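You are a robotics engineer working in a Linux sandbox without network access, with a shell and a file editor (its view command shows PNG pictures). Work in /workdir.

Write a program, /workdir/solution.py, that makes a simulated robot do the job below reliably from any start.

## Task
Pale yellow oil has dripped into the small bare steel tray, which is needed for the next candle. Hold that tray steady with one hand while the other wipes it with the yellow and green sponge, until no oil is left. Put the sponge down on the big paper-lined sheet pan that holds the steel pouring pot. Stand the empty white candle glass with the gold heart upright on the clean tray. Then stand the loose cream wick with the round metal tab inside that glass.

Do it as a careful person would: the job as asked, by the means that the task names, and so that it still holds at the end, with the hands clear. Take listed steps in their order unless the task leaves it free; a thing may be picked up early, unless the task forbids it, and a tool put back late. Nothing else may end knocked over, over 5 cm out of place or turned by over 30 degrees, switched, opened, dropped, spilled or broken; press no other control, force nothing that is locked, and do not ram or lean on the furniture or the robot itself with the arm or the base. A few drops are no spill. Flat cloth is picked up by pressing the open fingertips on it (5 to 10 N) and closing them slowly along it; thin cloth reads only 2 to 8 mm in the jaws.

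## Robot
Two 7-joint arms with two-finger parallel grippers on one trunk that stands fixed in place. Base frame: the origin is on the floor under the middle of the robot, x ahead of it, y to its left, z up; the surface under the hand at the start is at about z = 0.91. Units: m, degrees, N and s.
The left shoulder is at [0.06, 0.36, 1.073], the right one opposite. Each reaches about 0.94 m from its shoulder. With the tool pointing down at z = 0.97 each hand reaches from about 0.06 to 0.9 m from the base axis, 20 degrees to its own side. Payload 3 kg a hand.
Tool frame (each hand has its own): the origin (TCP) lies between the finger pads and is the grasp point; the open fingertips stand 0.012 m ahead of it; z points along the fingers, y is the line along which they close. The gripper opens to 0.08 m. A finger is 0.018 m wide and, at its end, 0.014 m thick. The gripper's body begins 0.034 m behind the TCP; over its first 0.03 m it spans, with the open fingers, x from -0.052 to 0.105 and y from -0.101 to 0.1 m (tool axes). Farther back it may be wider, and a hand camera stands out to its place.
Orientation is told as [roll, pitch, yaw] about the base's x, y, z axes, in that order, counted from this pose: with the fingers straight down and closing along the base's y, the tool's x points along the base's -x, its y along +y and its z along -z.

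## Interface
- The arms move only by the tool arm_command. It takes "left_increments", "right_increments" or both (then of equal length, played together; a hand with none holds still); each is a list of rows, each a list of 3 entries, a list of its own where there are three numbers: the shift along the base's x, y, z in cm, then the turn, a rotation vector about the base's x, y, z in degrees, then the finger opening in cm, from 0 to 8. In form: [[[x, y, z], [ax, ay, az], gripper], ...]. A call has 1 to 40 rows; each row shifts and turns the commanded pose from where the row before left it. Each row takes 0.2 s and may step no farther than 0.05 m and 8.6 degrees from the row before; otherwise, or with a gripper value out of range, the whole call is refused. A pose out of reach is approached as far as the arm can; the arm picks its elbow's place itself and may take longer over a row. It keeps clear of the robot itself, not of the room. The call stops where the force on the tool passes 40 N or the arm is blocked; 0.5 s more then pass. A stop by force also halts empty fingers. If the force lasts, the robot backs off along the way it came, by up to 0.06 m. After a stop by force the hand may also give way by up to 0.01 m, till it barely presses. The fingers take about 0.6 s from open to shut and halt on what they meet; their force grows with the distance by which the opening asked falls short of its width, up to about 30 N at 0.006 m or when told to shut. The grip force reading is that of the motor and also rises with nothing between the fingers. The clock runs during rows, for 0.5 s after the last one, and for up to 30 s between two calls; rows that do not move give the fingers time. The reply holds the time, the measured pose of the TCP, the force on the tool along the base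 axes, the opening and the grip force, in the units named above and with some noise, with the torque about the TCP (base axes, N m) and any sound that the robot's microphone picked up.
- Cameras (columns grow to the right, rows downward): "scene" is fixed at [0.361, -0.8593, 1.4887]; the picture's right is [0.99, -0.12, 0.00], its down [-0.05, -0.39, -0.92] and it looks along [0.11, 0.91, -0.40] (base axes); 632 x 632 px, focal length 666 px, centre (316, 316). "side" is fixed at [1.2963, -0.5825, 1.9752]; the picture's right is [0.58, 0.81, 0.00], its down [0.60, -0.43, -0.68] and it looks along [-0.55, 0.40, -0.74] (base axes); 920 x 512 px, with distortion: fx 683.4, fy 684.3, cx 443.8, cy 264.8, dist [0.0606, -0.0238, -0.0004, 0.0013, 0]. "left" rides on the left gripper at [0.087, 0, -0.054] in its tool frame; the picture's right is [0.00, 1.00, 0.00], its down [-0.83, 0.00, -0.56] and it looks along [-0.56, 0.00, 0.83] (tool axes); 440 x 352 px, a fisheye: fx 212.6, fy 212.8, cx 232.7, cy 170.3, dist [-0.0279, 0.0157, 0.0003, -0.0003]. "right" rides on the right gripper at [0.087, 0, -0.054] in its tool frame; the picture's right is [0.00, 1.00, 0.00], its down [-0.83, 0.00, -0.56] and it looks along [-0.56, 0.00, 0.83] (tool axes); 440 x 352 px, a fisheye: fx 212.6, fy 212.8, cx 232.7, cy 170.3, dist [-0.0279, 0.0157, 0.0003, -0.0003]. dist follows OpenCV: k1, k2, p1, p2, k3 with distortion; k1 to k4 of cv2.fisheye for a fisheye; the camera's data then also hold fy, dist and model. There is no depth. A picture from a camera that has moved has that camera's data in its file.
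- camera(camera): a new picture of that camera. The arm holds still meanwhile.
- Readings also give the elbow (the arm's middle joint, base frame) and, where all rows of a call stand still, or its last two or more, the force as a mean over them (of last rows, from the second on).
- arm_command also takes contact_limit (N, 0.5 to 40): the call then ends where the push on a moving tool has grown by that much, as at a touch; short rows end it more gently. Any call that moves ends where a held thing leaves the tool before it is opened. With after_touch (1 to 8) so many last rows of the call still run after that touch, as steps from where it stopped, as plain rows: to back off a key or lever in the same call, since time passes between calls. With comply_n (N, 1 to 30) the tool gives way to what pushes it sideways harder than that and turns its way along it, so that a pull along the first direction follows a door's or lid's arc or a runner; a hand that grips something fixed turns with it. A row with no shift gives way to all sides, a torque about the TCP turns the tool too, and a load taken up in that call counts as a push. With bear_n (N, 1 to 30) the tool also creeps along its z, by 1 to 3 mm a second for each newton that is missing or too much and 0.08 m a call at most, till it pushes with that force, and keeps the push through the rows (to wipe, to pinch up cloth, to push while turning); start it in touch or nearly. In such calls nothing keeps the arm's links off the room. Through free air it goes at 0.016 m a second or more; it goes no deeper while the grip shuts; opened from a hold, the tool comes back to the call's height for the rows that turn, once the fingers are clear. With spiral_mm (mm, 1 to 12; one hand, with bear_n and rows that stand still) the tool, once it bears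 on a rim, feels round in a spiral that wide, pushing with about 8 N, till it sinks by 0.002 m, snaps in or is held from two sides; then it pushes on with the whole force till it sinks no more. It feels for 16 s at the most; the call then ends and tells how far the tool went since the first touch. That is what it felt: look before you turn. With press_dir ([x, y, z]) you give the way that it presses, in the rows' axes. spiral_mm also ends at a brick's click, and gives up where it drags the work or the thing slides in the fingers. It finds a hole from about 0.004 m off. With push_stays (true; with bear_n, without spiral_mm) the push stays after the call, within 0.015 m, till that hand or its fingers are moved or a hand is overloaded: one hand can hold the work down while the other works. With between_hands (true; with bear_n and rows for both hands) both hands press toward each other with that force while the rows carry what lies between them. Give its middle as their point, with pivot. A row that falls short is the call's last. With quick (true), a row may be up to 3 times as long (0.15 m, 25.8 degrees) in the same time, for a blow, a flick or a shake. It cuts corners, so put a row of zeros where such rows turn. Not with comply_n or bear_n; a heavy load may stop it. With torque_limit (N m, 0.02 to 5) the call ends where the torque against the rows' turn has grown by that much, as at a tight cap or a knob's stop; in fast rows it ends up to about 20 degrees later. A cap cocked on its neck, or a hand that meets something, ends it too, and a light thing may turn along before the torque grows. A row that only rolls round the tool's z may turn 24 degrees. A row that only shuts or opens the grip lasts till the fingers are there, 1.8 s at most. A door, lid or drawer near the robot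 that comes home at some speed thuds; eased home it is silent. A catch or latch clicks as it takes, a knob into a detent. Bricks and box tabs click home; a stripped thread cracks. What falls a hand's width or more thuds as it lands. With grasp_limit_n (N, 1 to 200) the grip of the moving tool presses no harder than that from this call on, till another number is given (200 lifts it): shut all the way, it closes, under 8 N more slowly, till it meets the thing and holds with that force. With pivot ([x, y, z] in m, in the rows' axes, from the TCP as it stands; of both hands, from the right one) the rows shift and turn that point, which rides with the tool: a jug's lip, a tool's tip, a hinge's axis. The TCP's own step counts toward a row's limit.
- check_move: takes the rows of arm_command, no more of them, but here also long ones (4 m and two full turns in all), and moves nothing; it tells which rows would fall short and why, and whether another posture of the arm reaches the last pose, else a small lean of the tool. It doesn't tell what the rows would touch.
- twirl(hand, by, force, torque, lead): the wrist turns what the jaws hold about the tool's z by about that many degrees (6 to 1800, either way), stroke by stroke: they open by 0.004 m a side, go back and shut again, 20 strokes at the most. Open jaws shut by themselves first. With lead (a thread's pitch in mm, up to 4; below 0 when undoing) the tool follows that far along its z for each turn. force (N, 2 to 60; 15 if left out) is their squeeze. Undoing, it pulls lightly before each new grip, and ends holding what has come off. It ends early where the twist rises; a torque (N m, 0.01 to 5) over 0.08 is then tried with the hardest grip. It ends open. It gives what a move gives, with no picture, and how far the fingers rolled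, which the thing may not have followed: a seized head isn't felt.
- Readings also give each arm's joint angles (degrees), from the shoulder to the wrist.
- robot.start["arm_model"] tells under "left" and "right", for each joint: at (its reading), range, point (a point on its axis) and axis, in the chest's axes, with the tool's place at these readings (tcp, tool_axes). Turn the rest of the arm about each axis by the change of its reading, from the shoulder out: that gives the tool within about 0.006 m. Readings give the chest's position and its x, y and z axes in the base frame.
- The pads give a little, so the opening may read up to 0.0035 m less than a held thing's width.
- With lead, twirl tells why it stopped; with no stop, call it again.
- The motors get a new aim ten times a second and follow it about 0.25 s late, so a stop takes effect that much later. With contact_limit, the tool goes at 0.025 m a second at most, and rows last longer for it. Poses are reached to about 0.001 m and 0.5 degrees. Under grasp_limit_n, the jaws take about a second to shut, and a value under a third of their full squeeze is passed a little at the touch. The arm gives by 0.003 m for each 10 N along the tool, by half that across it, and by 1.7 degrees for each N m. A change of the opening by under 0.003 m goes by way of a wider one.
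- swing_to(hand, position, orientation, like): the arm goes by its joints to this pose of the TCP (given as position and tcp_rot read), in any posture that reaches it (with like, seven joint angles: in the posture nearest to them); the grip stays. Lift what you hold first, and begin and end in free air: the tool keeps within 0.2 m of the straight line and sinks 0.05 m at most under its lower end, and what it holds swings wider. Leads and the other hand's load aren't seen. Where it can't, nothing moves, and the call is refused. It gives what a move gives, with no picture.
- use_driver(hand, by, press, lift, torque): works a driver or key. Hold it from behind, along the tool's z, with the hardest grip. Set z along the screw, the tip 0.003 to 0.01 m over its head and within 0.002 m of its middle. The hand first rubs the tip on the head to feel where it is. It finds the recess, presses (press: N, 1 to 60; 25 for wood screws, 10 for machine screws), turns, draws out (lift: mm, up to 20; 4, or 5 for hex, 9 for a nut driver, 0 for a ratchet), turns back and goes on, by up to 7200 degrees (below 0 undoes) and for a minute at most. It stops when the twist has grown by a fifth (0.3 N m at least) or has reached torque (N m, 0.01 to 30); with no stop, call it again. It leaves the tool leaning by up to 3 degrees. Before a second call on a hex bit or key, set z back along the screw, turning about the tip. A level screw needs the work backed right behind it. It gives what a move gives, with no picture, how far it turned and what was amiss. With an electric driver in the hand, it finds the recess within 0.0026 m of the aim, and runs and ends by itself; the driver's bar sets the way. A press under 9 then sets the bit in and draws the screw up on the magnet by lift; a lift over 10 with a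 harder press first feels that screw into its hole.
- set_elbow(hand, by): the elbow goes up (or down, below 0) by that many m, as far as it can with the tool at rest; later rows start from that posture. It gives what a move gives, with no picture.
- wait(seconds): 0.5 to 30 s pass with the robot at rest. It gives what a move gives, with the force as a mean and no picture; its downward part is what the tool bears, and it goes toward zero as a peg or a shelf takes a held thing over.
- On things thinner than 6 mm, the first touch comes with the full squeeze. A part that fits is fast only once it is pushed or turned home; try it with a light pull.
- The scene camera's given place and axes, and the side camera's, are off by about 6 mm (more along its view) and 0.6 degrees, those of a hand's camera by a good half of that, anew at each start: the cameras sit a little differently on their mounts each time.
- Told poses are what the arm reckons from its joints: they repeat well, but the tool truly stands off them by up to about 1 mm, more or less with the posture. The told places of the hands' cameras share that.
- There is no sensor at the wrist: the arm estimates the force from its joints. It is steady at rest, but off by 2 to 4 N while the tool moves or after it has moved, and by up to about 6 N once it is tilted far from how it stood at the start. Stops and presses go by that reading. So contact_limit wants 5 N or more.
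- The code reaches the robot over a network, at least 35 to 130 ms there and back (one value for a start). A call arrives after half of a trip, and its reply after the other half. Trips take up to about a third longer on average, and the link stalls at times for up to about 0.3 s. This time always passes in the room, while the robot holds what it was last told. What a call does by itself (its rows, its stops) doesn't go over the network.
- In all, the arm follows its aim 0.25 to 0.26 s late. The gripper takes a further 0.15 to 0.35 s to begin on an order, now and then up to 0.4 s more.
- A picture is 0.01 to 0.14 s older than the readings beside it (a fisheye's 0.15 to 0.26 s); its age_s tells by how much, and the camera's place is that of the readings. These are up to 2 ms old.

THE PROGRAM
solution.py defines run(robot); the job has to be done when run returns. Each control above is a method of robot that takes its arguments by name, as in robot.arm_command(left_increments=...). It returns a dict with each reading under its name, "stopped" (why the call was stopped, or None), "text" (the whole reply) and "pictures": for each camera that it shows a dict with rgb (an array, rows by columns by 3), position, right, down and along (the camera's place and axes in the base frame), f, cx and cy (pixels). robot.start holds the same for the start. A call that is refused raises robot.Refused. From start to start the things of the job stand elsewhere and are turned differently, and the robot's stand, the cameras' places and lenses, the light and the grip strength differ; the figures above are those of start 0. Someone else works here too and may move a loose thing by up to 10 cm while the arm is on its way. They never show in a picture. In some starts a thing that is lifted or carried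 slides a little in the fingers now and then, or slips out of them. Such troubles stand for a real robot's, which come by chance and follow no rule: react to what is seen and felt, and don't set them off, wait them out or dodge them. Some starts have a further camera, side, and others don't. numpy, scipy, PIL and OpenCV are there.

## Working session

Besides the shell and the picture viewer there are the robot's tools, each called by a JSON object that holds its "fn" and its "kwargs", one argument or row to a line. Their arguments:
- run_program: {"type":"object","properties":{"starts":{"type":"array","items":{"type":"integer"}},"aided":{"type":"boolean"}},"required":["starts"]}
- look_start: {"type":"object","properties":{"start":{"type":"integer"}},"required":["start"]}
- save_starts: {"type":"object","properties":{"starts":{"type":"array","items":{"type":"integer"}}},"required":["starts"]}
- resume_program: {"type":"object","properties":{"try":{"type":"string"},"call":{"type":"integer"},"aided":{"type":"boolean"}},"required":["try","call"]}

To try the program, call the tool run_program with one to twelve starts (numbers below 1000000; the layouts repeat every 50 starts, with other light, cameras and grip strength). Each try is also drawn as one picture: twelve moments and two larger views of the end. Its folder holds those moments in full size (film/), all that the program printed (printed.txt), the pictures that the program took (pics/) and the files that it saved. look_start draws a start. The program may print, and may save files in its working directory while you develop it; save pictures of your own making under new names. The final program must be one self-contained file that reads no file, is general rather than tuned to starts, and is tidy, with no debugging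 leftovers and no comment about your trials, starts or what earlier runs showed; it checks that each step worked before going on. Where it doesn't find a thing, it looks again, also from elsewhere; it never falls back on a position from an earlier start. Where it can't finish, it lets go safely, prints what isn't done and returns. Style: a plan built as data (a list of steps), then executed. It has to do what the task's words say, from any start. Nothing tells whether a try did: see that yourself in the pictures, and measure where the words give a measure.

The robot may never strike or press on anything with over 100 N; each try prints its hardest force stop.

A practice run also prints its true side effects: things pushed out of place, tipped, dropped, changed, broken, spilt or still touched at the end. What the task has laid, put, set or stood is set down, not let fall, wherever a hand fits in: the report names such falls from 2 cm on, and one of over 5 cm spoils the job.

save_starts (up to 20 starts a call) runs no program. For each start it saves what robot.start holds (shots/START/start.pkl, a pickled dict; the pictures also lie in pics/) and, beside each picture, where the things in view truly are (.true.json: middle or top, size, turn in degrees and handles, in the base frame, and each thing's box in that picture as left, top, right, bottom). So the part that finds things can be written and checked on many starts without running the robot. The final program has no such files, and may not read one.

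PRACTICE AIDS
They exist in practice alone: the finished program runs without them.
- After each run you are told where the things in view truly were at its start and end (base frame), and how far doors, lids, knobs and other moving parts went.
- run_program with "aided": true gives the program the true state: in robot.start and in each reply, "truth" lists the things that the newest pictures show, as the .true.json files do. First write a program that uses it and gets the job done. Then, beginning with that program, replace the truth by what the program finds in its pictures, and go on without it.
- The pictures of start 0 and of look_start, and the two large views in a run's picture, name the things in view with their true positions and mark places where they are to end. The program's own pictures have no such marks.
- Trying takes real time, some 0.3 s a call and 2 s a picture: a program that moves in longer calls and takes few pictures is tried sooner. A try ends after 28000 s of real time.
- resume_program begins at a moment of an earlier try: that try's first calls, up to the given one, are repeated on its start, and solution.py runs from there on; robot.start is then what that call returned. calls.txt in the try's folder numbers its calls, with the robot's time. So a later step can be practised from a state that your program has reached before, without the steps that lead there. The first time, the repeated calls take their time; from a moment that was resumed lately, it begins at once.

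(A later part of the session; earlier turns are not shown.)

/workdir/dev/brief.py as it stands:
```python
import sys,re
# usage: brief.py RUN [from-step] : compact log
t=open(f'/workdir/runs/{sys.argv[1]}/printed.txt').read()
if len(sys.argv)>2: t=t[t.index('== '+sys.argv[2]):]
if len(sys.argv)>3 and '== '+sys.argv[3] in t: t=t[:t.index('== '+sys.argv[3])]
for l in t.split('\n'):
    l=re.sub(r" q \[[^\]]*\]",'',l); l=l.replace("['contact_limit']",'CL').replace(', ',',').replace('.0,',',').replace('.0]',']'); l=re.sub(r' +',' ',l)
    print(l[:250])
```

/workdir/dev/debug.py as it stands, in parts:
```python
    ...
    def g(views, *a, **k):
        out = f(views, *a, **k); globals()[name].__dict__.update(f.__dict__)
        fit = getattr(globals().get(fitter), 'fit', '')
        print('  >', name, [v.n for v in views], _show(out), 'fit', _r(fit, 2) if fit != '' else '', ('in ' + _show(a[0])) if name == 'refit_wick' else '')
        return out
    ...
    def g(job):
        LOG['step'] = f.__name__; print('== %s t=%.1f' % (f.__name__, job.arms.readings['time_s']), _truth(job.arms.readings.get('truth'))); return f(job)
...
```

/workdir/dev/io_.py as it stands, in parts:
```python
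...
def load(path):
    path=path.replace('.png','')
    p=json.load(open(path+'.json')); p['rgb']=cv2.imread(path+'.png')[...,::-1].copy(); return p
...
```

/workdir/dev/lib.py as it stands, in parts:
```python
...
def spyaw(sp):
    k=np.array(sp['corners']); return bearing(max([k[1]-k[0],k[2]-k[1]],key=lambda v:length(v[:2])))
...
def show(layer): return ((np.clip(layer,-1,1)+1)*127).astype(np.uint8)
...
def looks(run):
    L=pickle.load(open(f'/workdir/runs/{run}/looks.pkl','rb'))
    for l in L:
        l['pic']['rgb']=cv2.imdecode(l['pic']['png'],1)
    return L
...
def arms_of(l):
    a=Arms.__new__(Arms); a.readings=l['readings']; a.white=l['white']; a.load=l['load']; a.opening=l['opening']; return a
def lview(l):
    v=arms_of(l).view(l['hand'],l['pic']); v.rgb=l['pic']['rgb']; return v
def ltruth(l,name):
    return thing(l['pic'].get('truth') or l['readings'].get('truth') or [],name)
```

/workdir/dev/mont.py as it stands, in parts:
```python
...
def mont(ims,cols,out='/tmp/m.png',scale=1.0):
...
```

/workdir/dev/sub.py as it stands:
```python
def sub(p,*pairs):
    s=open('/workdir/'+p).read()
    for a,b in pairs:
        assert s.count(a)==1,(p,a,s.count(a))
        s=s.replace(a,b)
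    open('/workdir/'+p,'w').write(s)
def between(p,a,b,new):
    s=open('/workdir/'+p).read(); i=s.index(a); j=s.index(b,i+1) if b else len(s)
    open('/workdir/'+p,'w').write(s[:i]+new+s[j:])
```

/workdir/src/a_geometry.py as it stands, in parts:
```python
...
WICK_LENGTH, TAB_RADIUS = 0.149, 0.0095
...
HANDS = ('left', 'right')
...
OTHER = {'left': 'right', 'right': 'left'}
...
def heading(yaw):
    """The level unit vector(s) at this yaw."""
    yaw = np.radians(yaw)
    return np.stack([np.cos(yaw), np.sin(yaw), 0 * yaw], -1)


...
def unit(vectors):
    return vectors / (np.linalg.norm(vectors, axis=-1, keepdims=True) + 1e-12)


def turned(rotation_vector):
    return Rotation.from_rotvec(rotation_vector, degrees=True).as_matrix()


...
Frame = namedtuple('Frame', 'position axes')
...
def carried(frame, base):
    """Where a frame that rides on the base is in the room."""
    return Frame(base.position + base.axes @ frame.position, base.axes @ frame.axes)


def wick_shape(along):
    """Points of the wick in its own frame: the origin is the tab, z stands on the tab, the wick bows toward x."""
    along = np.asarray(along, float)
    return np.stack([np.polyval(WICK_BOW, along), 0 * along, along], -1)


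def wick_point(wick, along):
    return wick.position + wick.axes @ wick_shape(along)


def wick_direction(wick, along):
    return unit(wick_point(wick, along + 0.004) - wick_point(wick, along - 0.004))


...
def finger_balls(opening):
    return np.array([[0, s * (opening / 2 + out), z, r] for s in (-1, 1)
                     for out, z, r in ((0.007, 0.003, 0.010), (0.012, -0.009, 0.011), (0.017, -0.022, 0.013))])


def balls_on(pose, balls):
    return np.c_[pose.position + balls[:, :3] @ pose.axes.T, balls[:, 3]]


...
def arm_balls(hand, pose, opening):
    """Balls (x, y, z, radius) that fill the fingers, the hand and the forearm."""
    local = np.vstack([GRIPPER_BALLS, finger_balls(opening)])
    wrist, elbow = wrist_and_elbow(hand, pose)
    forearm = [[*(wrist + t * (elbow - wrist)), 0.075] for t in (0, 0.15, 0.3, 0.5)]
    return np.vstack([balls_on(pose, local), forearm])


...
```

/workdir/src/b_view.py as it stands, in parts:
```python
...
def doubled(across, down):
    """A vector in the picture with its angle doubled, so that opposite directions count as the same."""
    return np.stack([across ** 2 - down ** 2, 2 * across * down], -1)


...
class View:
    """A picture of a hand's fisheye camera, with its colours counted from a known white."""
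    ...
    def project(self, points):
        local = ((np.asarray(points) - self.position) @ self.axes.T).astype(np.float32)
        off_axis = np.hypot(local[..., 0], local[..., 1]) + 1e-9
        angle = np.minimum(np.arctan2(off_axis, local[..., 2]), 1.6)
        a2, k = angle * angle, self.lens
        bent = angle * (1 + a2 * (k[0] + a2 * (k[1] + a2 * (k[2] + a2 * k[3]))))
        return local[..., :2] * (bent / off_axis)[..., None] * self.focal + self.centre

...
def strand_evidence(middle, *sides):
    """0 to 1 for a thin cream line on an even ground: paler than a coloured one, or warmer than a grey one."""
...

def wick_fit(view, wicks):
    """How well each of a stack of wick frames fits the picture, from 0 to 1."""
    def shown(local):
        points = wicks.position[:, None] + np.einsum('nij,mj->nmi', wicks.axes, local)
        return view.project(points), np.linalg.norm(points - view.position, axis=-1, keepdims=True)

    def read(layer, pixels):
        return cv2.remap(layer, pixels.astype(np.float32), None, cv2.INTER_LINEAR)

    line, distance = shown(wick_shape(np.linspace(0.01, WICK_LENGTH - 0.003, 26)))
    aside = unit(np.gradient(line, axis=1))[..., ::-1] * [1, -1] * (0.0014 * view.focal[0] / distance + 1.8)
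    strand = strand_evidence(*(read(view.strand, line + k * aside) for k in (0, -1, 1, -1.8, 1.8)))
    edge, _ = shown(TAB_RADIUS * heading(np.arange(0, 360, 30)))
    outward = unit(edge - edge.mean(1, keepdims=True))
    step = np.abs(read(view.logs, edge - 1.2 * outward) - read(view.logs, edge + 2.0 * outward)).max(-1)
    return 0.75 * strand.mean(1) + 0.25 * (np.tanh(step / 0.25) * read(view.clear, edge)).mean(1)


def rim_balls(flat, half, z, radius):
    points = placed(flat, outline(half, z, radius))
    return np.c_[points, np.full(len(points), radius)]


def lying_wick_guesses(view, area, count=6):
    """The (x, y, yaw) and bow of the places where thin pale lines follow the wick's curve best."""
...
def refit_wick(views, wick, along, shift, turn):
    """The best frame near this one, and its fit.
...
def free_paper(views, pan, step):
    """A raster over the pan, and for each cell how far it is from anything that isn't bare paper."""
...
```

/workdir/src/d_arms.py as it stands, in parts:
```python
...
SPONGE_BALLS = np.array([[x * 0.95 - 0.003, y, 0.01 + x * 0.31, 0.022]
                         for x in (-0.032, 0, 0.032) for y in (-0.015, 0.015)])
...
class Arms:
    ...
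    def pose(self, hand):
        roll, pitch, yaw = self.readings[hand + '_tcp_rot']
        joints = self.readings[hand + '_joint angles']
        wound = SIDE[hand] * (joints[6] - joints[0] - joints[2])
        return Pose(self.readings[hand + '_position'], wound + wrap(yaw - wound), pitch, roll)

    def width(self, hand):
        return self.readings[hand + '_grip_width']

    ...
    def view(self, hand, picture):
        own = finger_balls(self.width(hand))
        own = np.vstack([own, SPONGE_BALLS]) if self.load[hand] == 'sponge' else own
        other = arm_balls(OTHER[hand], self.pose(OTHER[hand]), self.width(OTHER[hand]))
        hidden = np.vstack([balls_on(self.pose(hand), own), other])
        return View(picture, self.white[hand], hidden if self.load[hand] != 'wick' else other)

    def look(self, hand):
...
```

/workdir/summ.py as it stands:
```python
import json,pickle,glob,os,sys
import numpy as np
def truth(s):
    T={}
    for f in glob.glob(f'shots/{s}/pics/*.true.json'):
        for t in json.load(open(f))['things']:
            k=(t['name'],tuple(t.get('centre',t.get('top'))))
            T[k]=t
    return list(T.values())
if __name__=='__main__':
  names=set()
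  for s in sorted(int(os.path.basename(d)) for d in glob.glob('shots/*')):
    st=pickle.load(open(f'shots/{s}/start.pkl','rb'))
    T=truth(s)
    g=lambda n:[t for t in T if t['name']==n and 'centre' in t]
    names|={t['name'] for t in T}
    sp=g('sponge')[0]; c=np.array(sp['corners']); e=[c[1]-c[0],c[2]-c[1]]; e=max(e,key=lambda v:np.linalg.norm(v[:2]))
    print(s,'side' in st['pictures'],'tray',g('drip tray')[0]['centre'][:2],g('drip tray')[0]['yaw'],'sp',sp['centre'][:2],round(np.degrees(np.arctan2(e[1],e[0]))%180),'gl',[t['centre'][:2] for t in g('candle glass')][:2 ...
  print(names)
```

View /tmp/m.png

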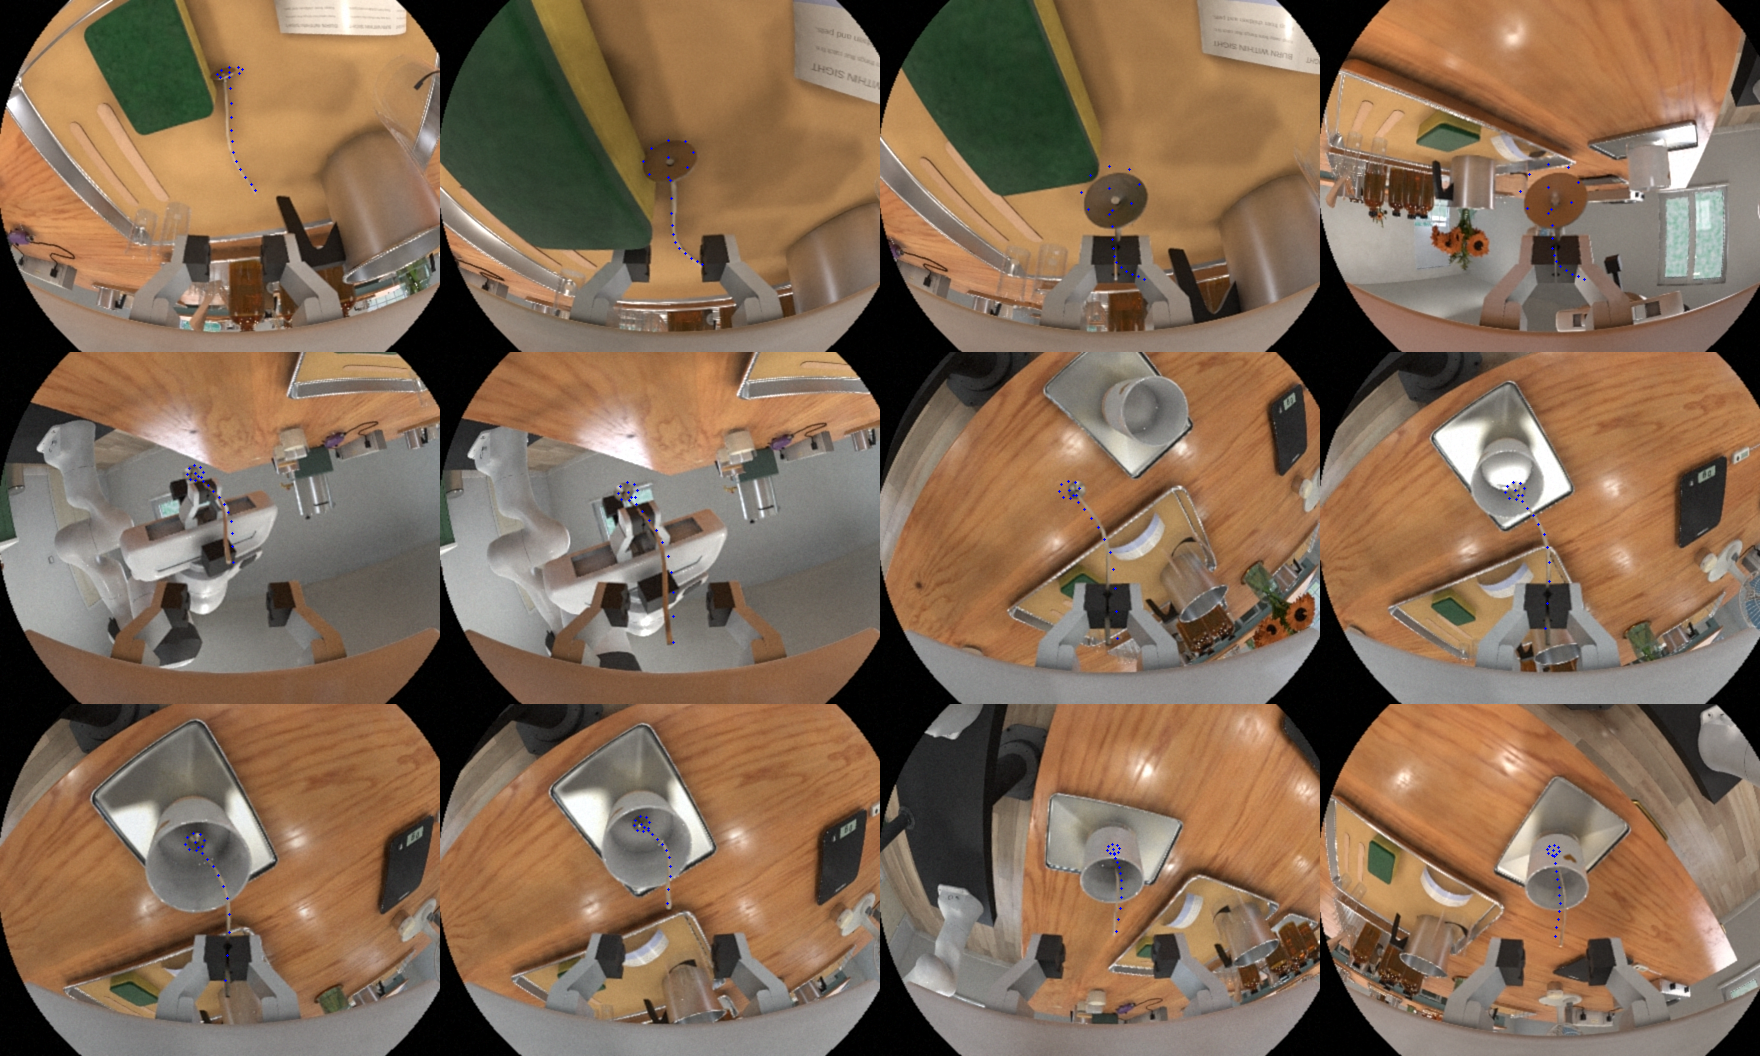

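```bash
cd /workdir; python dev/brief.py 014_start7 survey take_sponge | grep -E '>|=='; python dev/brief.py 014_start7 put_sponge take_glass | cut -c1-200; python dev/brief.py 014_start7 take_wick stand_wick | cut -c1-200; python - <<'EOF'
import sys; sys.path.insert(0,'/workdir/dev')
from lib import *
L=looks('014_start7'); ims=[]
v=lview(L[3]); ims+=[v.rgb[...,::-1],show(v.paper)]
cells,room=free_paper([v],L[4]['job']['pan'],0.003); ims.append(cv2.resize(np.uint8(np.clip(room*5000,0,255)),None,fx=2,fy=2))
ims.append(lview(L[9]).rgb[...,::-1])
mont(ims,4)
EOF
```

```text
== survey t=0.0 sp[0.41,-0.086,0.926] y0.942 t tr[0.472,0.196,0.915] y-173.0 t0 gl[0.766,0.041,0.956] y-91.0 t0 wi[0.799,-0.027,0.918] y-91.0 t93
 > find_pan [0,1] [0.7841,-0.033,89.7245] fit 0.52 
 > find_tray [0,1] [0.4697,0.1898,7.0358] fit 0.68 
 > find_glass [3] [0.7681,0.0482] fit 0.92 
 > find_lying_wick [3] tab[0.7222,-0.0177,0.9215] z[1,-0.03,-0.05] x[-0.03,-1,-0] mid[0.7974,-0.0241,0.9176] fit [0.86,0.86,0.86,0.56,0.55,0.42] 
 > find_sponge [2,3,0,1] [0.4077,-0.0945,160.9393] fit 0.71 
 > find_tray [2] [0.4666,0.1893,6.6259] fit 0.85 
 > find_oil [2,0,1] 147 pts [-0.028,0.008] 1.0 fit 
== put_sponge_on_pan t=46.2 sp[0.478,0.488,1.026] y1.044 t tr[0.472,0.196,0.915] y-173.0 t0 gl[0.766,0.041,0.956] y-91.0 t0 wi[0.799,-0.027,0.918] y-91.0 t93 gl[0.768,0.143,0.956] y-91.0 t0
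 51.0 l n16 [0.6977,-0.0831,1.0605] [2,-18,0] e0.6 F [1.4,1.8,0.9] w 0.0418 5.9 
 51.0 r n18 [0.3792,-0.5001,1.2195] [45,-0,-0] e0.9 F [-0.1,-0.4,1.1] w 0.04 0.0 
 52.5 l n3 [0.6979,-0.0829,0.9648] [2,-18,0] e0.3 F [0.8,0.8,0.2] w 0.0418 5.8 
 52.5 r n1 [0.3805,-0.4994,1.2197] [45,-0,-0] e0.8 F [0.5,-1.4,0.7] w 0.04 0.0 
 54.8 l n8 [0.6982,-0.0828,0.9409] [2,-18,0] e5.9 F [1.2,1.9,1.7] w 0.0418 5.9 CL stopped in row 8 (left hand): touch,as far along as the tool got 
 56.0 l n0 [0.6982,-0.0829,0.94] [2,-18,0] e0.9 F [1.8,1.7,0.2] w 0.0659 0.0 
 57.7 l n5 [0.6973,-0.0829,1.0406] [1,-18,-0] e1.0 F [2.9,1.1,-0.3] w 0.0659 0.1 
== check_sponge_on_pan t=57.7 sp[0.698,-0.066,0.929] y0.945 t tr[0.472,0.196,0.915] y-173.0 t0 gl[0.766,0.041,0.956] y-91.0 t0 wi[0.799,-0.028,0.918] y-91.0 t92 gl[0.768,0.143,0.956] y-91.0 t0
 > find_sponge [10] [0.6981,-0.074,0.6252] fit 0.82 

== take_wick t=84.1 sp[0.698,-0.066,0.929] y0.945 t tr[0.472,0.196,0.915] y-173.0 t0 gl[0.476,0.197,0.957] y-69.0 t0 wi[0.799,-0.028,0.918] y-91.0 t92 gl[0.768,0.143,0.956] y-91.0 t0
 86.9 r n9 [0.7637,-0.0273,1.0371] [-15,-12,0] e0.8 F [-0.3,-1.7,0.4] w 0.0245 0.1 
 86.9 l n5 [0.3803,0.4997,1.2197] [-45,-0,0] e0.5 F [-0.1,-0.6,-1.4] w 0.0659 0.1 
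 > find_lying_wick [15] tab[0.7222,-0.0224,0.9215] z[1,-0.01,-0.05] x[-0.01,-1,-0] mid[0.7976,-0.027,0.9176] fit [0.84,0.84,0.84,0.63,0.63,0.46] 
 88.7 r n4 [0.7644,-0.0317,0.9434] [-14,-12,0] e0.5 F [1.1,-1.4,-0.7] w 0.0245 0.0 
 90.7 r n7 [0.7648,-0.0317,0.9271] [-14,-12,0] e8.1 F [0,-1.3,1.5] w 0.0245 0.0 CL stopped in row 7 (right hand): touch,as far along as the tool got 
 91.4 r n1 [0.7637,-0.0315,0.9282] [-14,-12,0] e0.6 F [0.7,-1.4,0.4] w 0.0245 0.0 
 92.6 r n0 [0.7639,-0.0316,0.9285] [-14,-12,-0] e0.4 F [0.1,-0.8,0.2] w 0.0011 33.1 
 93.9 r n3 [0.7638,-0.0318,0.9777] [-14,-12,-0] e0.8 F [0.1,-0.3,-1.2] w 0.0011 33.1 
== hand_wick_over t=93.9 sp[0.698,-0.066,0.929] y0.945 t tr[0.472,0.196,0.915] y-173.0 t0 gl[0.476,0.197,0.957] y-69.0 t0 wi[0.799,-0.027,0.967] y-91.0 t93 gl[0.768,0.143,0.956] y-91.0 t0
 97.8 r n13 [0.48,-0.1204,1.0593] [57,-45,0] e0.8 F [-0.8,-2.1,-0.7] w 0.0011 33.1 
 97.8 l n15 [0.5075,0.0524,1.1809] [-125,-60,30] e0.3 F [2.5,0.2,-0.4] w 0.04 0.1 
 99.5 l n4 [0.507,0.007,1.1183] [-123,-60,29] e0.5 F [4,-0.7,0.4] w 0.04 0.0 
 101.1 l n4 [0.506,-0.038,1.0965] [-125,-60,30] e0.5 F [3.4,-0.5,2.6] w 0.04 0.1 
 102.6 l n0 [0.5051,-0.038,1.0964] [-125,-60,29] e0.9 F [1.2,0.3,2.1] w 0.0022 33.2 
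 103.8 r n0 [0.4794,-0.1202,1.0598] [57,-45,-0] e1.0 F [-0.1,-2.9,1.8] w 0.0302 0.0 
 105.0 r n3 [0.4605,-0.1497,1.0953] [57,-45,-0] e0.4 F [0.7,-1,0.3] w 0.0302 0.0 
```

View /tmp/m.png

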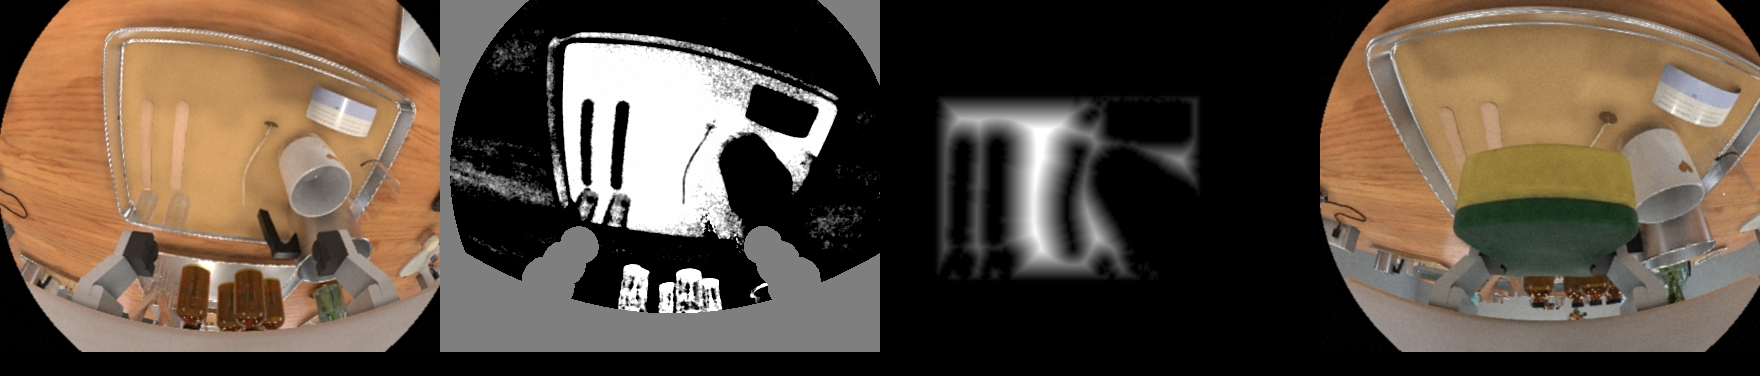

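```bash
cd /workdir; python - <<'EOF'
import sys; sys.path.insert(0,'/workdir/dev')
from lib import *
for run in ('014_start7','014_start0','014_start9','013_start3','013_start2'):
  L=looks(run)
  for i in (5,7,9,10):
    l=L[i]; A=arms_of(l); h=[h for h in HANDS if l['load'][h]] or [l['hand']]; t=ltruth(l,'sponge')
    if t: print(run,i,h[0],A.pose(h[0]).position,A.pose(h[0]).angles.round(),t[0]['centre'],round(spyaw(t[0])),t[0]['corners'] if i==10 else '')
L=looks('014_start7')
import glob
F=sorted(glob.glob('/workdir/runs/014_start7/film/*')); print([f.split('/')[-1] for f in F])
mont([L[10]['pic']['rgb'][...,::-1],looks('014_start0')[10]['pic']['rgb'][...,::-1]],2)
EOF
```

```text
014_start7 5 left [0.4674 0.4792 1.041 ] [  6. -18.   0.] [0.47, 0.48, 1.027] -174 
014_start7 7 left [0.4749 0.4859 1.04  ] [  7. -18.  -0.] [0.478, 0.487, 1.026] -173 
014_start7 9 left [ 0.6977 -0.0831  1.0605] [  2. -18.   0.] [0.702, -0.082, 1.047] -178 
014_start7 10 left [ 0.6973 -0.0829  1.0406] [  1. -18.  -0.] [0.698, -0.066, 0.929] 179 [[0.742, -0.096, 0.942], [0.743, -0.037, 0.942], [0.653, -0.036, 0.942], [0.653, -0.096, 0.942]]
014_start0 5 right [ 0.4202 -0.156   1.0398] [189. -18.   0.] [0.421, -0.156, 1.026] -171 
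014_start0 7 right [ 0.4199 -0.1569  1.0403] [189. -18.   0.] [0.421, -0.157, 1.027] -171 
014_start0 9 right [ 0.6505 -0.1451  1.0607] [ -1. -18.   0.] [0.65, -0.145, 1.048] 178 
014_start0 10 right [ 0.6489 -0.145   1.0401] [ -1. -18.   0.] [0.646, -0.151, 0.929] 175 [[0.693, -0.125, 0.942], [0.604, -0.117, 0.942], [0.599, -0.177, 0.916], [0.688, -0.185, 0.917]]
014_start9 5 right [ 0.4798 -0.1621  1.0389] [175. -18.  -0.] [0.476, -0.162, 1.026] 175 
014_start9 7 right [ 0.4803 -0.1657  1.0403] [174. -18.   0.] [0.477, -0.165, 1.027] 175 
014_start9 9 right [ 0.7486 -0.1389  1.0592] [ -4. -18.  -0.] [0.752, -0.14, 1.046] 176 
014_start9 10 right [ 0.7474 -0.1396  1.0402] [ -4. -18.   0.] [0.752, -0.14, 0.929] 176 [[0.799, -0.113, 0.93], [0.709, -0.107, 0.916], [0.705, -0.167, 0.93], [0.795, -0.173, 0.916]]
013_start3 5 left [0.4566 0.4186 1.0405] [ -0. -18.   0.] [0.454, 0.418, 1.027] 180 
013_start3 7 left [0.4547 0.4214 1.0403] [ -1. -18.   0.] [0.453, 0.421, 1.027] 179 
013_start3 9 left [ 0.6992 -0.1107  1.0588] [ -7. -18.  -0.] [0.697, -0.111, 1.046] 173 
013_start3 10 left [ 0.6995 -0.1107  1.0404] [ -7. -18.  -0.] [0.698, -0.112, 0.929] 172 [[0.747, -0.088, 0.916], [0.658, -0.076, 0.916], [0.65, -0.136, 0.916], [0.739, -0.147, 0.942]]
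013_start2 5 right [ 0.42   -0.207   1.0406] [ 90. -18.   0.] [0.42, -0.204, 1.027] 90 
013_start2 7 right [ 0.4232 -0.2059  1.0404] [ 90. -18.   0.] [0.424, -0.203, 1.026] 90 
013_start2 9 right [ 0.6484 -0.1876  1.0598] [  1. -18.   0.] [0.652, -0.188, 1.046] 180 
013_start2 10 right [ 0.6473 -0.1884  1.0399] [  1. -18.  -0.] [0.652, -0.189, 0.929] -179 [[0.697, -0.218, 0.916], [0.696, -0.158, 0.916], [0.607, -0.159, 0.93], [0.607, -0.219, 0.916]]
['00_0s.png', '01_13s.png', '02_24s.png', '03_35s.png', '04_51s.png', '05_64s.png', '06_69s.png', '07_81s.png', '08_93s.png', '09_104s.png', '10_117s.png', '11_127s.png']
```

View /tmp/m.png

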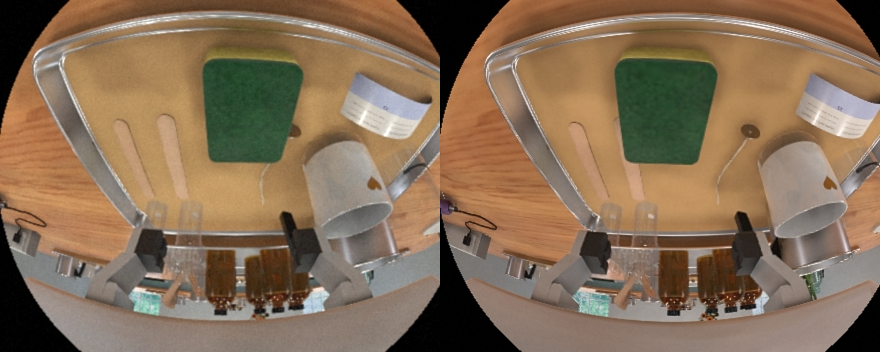

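```bash
cd /workdir; for s in 0 7; do python dev/brief.py 014_start$s stand_glass check_glass | grep -E '^ [0-9.]+ r' | cut -c1-140; done; python - <<'EOF'
import sys; sys.path.insert(0,'/workdir/dev')
from lib import *
for run in ('014_start7','014_start0'):
  L=looks(run); print([(g['centre'],g['tilt']) for g in ltruth(L[12],'candle glass')][:1],L[12]['readings']['right_position'])
W=Frame(np.zeros(3),np.eye(3))
print([(s,round(math.degrees(math.asin(wick_direction(W,s)[0])),1)) for s in (0.042,0.1,0.11,0.115,0.12,0.135)])
ims=[]
for run in ('014_start7','014_start0'):
  L=looks(run)
  for i in (19,21,24,26):
    v=lview(L[i]); w=Frame(*L[26]['job']['wick']); c=v.project(w.position+[0,0,0.09]) if i>23 else np.array([215,170])
    x,y=np.clip(np.rint(c).astype(int)-[55,70],0,200); ims.append(v.rgb[y:y+140,x:x+110,::-1])
mont(ims,4,scale=3.2)
EOF
```

```text
 70.0 r n5 [0.6483,-0.0418,1.0265] [28,-22,-0] e1.2 F [-0.2,0,-5.9] w 0.0043 30.1 
 73.6 r n14 [0.4384,0.1174,1.0273] [55,-22,0] e0.5 F [-1.4,1.1,-4.2] w 0.0043 29.6 
 76.8 r n2 [0.4371,0.1176,1.0065] [56,-22,-0] e1.0 F [-0.3,0.2,-5.1] w 0.0043 29.9 
 79.0 r n8 [0.4389,0.1179,0.9863] [55,-22,0] e9.4 F [-1.8,0,-4.7] w 0.0043 29.9 CL stopped in row 8 (right hand): touch,as far along as the 
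 80.3 r n0 [0.4389,0.118,0.9864] [55,-22,0] e0.1 F [-1.9,-0.3,-2.7] w 0.0086 0.1 
 81.5 r n0 [0.4388,0.118,0.9864] [55,-22,0] e0.1 F [-1.8,-0.2,-2.7] w 0.0337 0.0 
 83.5 r n6 [0.4368,0.1172,1.0955] [55,-22,-0] e1.3 F [-1.4,-0.3,-1.2] w 0.0337 0.1 
 70.3 r n5 [0.6922,0.011,1.0255] [30,-22,-0] e0.8 F [2.2,-2,-2.7] w 0.0047 33.1 
 73.7 r n13 [0.5047,0.1738,1.0277] [53,-22,0] e0.8 F [0.1,-2.3,-2.3] w 0.0047 33.1 
 76.5 r n2 [0.5053,0.1739,1.0073] [53,-22,-0] e0.4 F [0.7,-1.2,-1.7] w 0.0047 32.5 
 78.6 r n8 [0.5059,0.1742,0.9873] [53,-22,0] e10.3 F [0.6,-2.5,-0.7] w 0.0047 32.4 CL stopped in row 8 (right hand): touch,as far along as t
 79.8 r n0 [0.5047,0.1743,0.9871] [54,-22,-0] e1.2 F [0.7,-2.4,1.2] w 0.0094 0.1 
 81.0 r n0 [0.5047,0.1743,0.987] [54,-22,-0] e0.1 F [0.7,-2.2,1.4] w 0.0342 0.0 
 82.9 r n6 [0.5055,0.1728,1.0952] [53,-22,0] e1.1 F [1.2,-1.4,-0.1] w 0.0342 0.1 
[([0.475, 0.196, 0.998], 0)] [0.5051, 0.1733, 1.0276]
[([0.409, 0.14, 0.998], 1)] [0.4386, 0.1173, 1.0273]
[(0.042, 13.4), (0.1, -5.4), (0.11, -9.7), (0.115, -11.5), (0.12, -13.1), (0.135, -15.3)]
```

View /tmp/m.png

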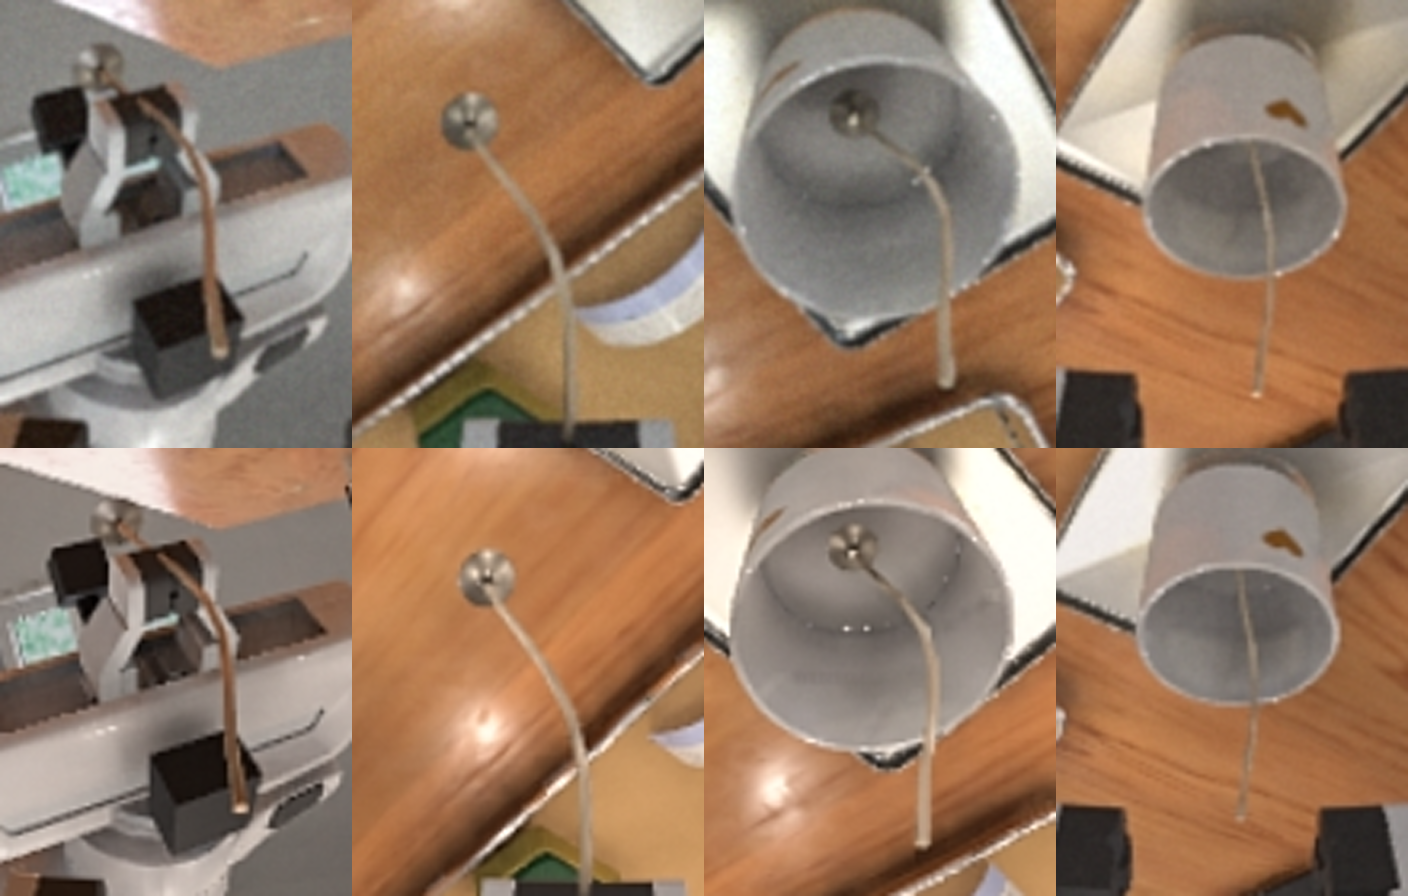

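```bash
cd /workdir; python - <<'EOF'
import sys; sys.path.insert(0,'/workdir/dev')
from sub import *
sub('src/d_arms.py',('''        own = finger_balls(self.width(hand))
        own = np.vstack([own, SPONGE_BALLS]) if self.load[hand] == 'sponge' else own
        other = arm_balls(OTHER[hand], self.pose(OTHER[hand]), self.width(OTHER[hand]))
        hidden = np.vstack([balls_on(self.pose(hand), own), other])
        return View(picture, self.white[hand], hidden if self.load[hand] != 'wick' else other)
''','''        """The picture without the robot's own parts, unless the wick is held in front of them."""
        if 'wick' in self.load.values():
            return View(picture, self.white[hand])
        own = finger_balls(self.width(hand))
        own = np.vstack([own, SPONGE_BALLS]) if self.load[hand] == 'sponge' else own
        other = arm_balls(OTHER[hand], self.pose(OTHER[hand]), self.width(OTHER[hand]))
        return View(picture, self.white[hand], np.vstack([balls_on(self.pose(hand), own), other]))
'''))
between('src/b_view.py','def wick_fit','def rim_balls','''def wick_fit(view, wicks):
    """How well each of a stack of wick frames fits the picture, from 0 to 1."""
    def shown(local):
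        points = wicks.position[:, None] + np.einsum('nij,mj->nmi', wicks.axes, local)
        return view.project(points), np.linalg.norm(points - view.position, axis=-1, keepdims=True)

    def read(layer, pixels):
        return cv2.remap(layer, pixels.astype(np.float32), None, cv2.INTER_LINEAR)

    def bordered(pixels, normals):
        return (read(view.edges, pixels) * doubled(normals[..., 0], normals[..., 1])).sum(-1)

    line, distance = shown(wick_shape(np.linspace(0.01, WICK_LENGTH - 0.003, 26)))
    across, radius = unit(np.gradient(line, axis=1))[..., ::-1] * [1, -1], 0.0012 * view.focal[0] / distance
    samples = [read(view.strand, line + k * (radius + 2) * across) for k in (0, -1, 1, -1.8, 1.8)]
    borders = np.minimum(*(bordered(line + k * (radius + 0.7) * across, across) for k in (-1, 1)))
    strand = 0.6 * strand_evidence(*samples) + 0.4 * np.maximum(borders, 0) * (samples[0][..., 1] > 0.05)
    edge, _ = shown(TAB_RADIUS * heading(np.arange(0, 360, 30)))
    outward = unit(edge - edge.mean(1, keepdims=True))
    step = np.abs(read(view.logs, edge - 1.2 * outward) - read(view.logs, edge + 2.0 * outward)).max(-1)
    return 0.75 * strand.mean(1) + 0.25 * (np.tanh(step / 0.25) * read(view.clear, edge)).mean(1)


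''')
EOF
cat > dev/t9.py <<'EOF'
from lib import *
np.set_printoptions(precision=1,suppress=True,linewidth=200)
rng=np.random.default_rng(1)
def bump(w,s,shift,turn):
    R=turned(turn); p=wick_shape(s); return Frame(w.position+(p+shift-R@p)@w.axes.T,w.axes@R)
for run in sys.argv[1:]:
  L=looks(run)
  for i,l in enumerate(L):
    v=lview(l); A=arms_of(l); J=l['job']
    if l['step']=='hand_wick_over' and l['hand']=='left':
        w=carried(Frame(*J['held_wick']),A.pose('right')); out=[]
        for k in range(5):
            g=bump(w,0.042,rng.uniform(-1,1,3)*[0,0.003,0.006],rng.uniform(-1,1,3)*[10,1,8])
            t0=time.time(); r,fit=refit_wick([v],g,0.042,[0.002,0.003,0.004],[7,2,6])
            e=lambda r:1000*(wick_point(r,0.135)-wick_point(w,0.135))@A.pose('left').axes
            out.append('%s>%s %.2f'%(e(g).round(),e(r).round(),fit))
        print(run,i,'%.1fs'%(time.time()-t0),*out,sep=' | ')
EOF
python dev/t9.py 014_start7 014_start0
```

```text
014_start7 | 19 | 0.1s | [-12.  -2.   5.]>[ 1. -4.  5.] 0.35 | [15.  1.  1.]>[14. -4.  2.] 0.36 | [ 3. -2.  2.]>[ 3. -5.  3.] 0.38 | [ 6.  0. -3.]>[10. -4. -4.] 0.36 | [ 8. -1. -1.]>[10. -5. -1.] 0.37
014_start7 | 20 | 0.1s | [-11.   1.  -1.]>[-1. -4.  4.] 0.47 | [14. -1.  1.]>[ 5. -4.  0.] 0.41 | [-2.  1. -4.]>[ 1. -4.  2.] 0.46 | [-8. -0. -2.]>[ 5. -3.  1.] 0.46 | [-14.   2.  -3.]>[ 2. -5. -3.] 0.38
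014_start0 | 19 | 0.1s | [-10.   1.  -1.]>[-1. -2.  1.] 0.46 | [-14.  -0.  -3.]>[ 2. -1. -3.] 0.44 | [15. -0.  0.]>[ 2. -1.  0.] 0.43 | [11.  2. -1.]>[ 4. -2. -4.] 0.46 | [ 8.  1. -3.]>[ 1. -2. -1.] 0.46
014_start0 | 20 | 0.1s | [14. -1.  2.]>[ 0. -1.  1.] 0.53 | [-6. -0.  2.]>[ 1. -1.  0.] 0.53 | [ 6.  1. -3.]>[13. -2.  1.] 0.51 | [12. -2.  4.]>[ 5. -2.  7.] 0.54 | [0. 0. 2.]>[ 1. -1.  0.] 0.54
```

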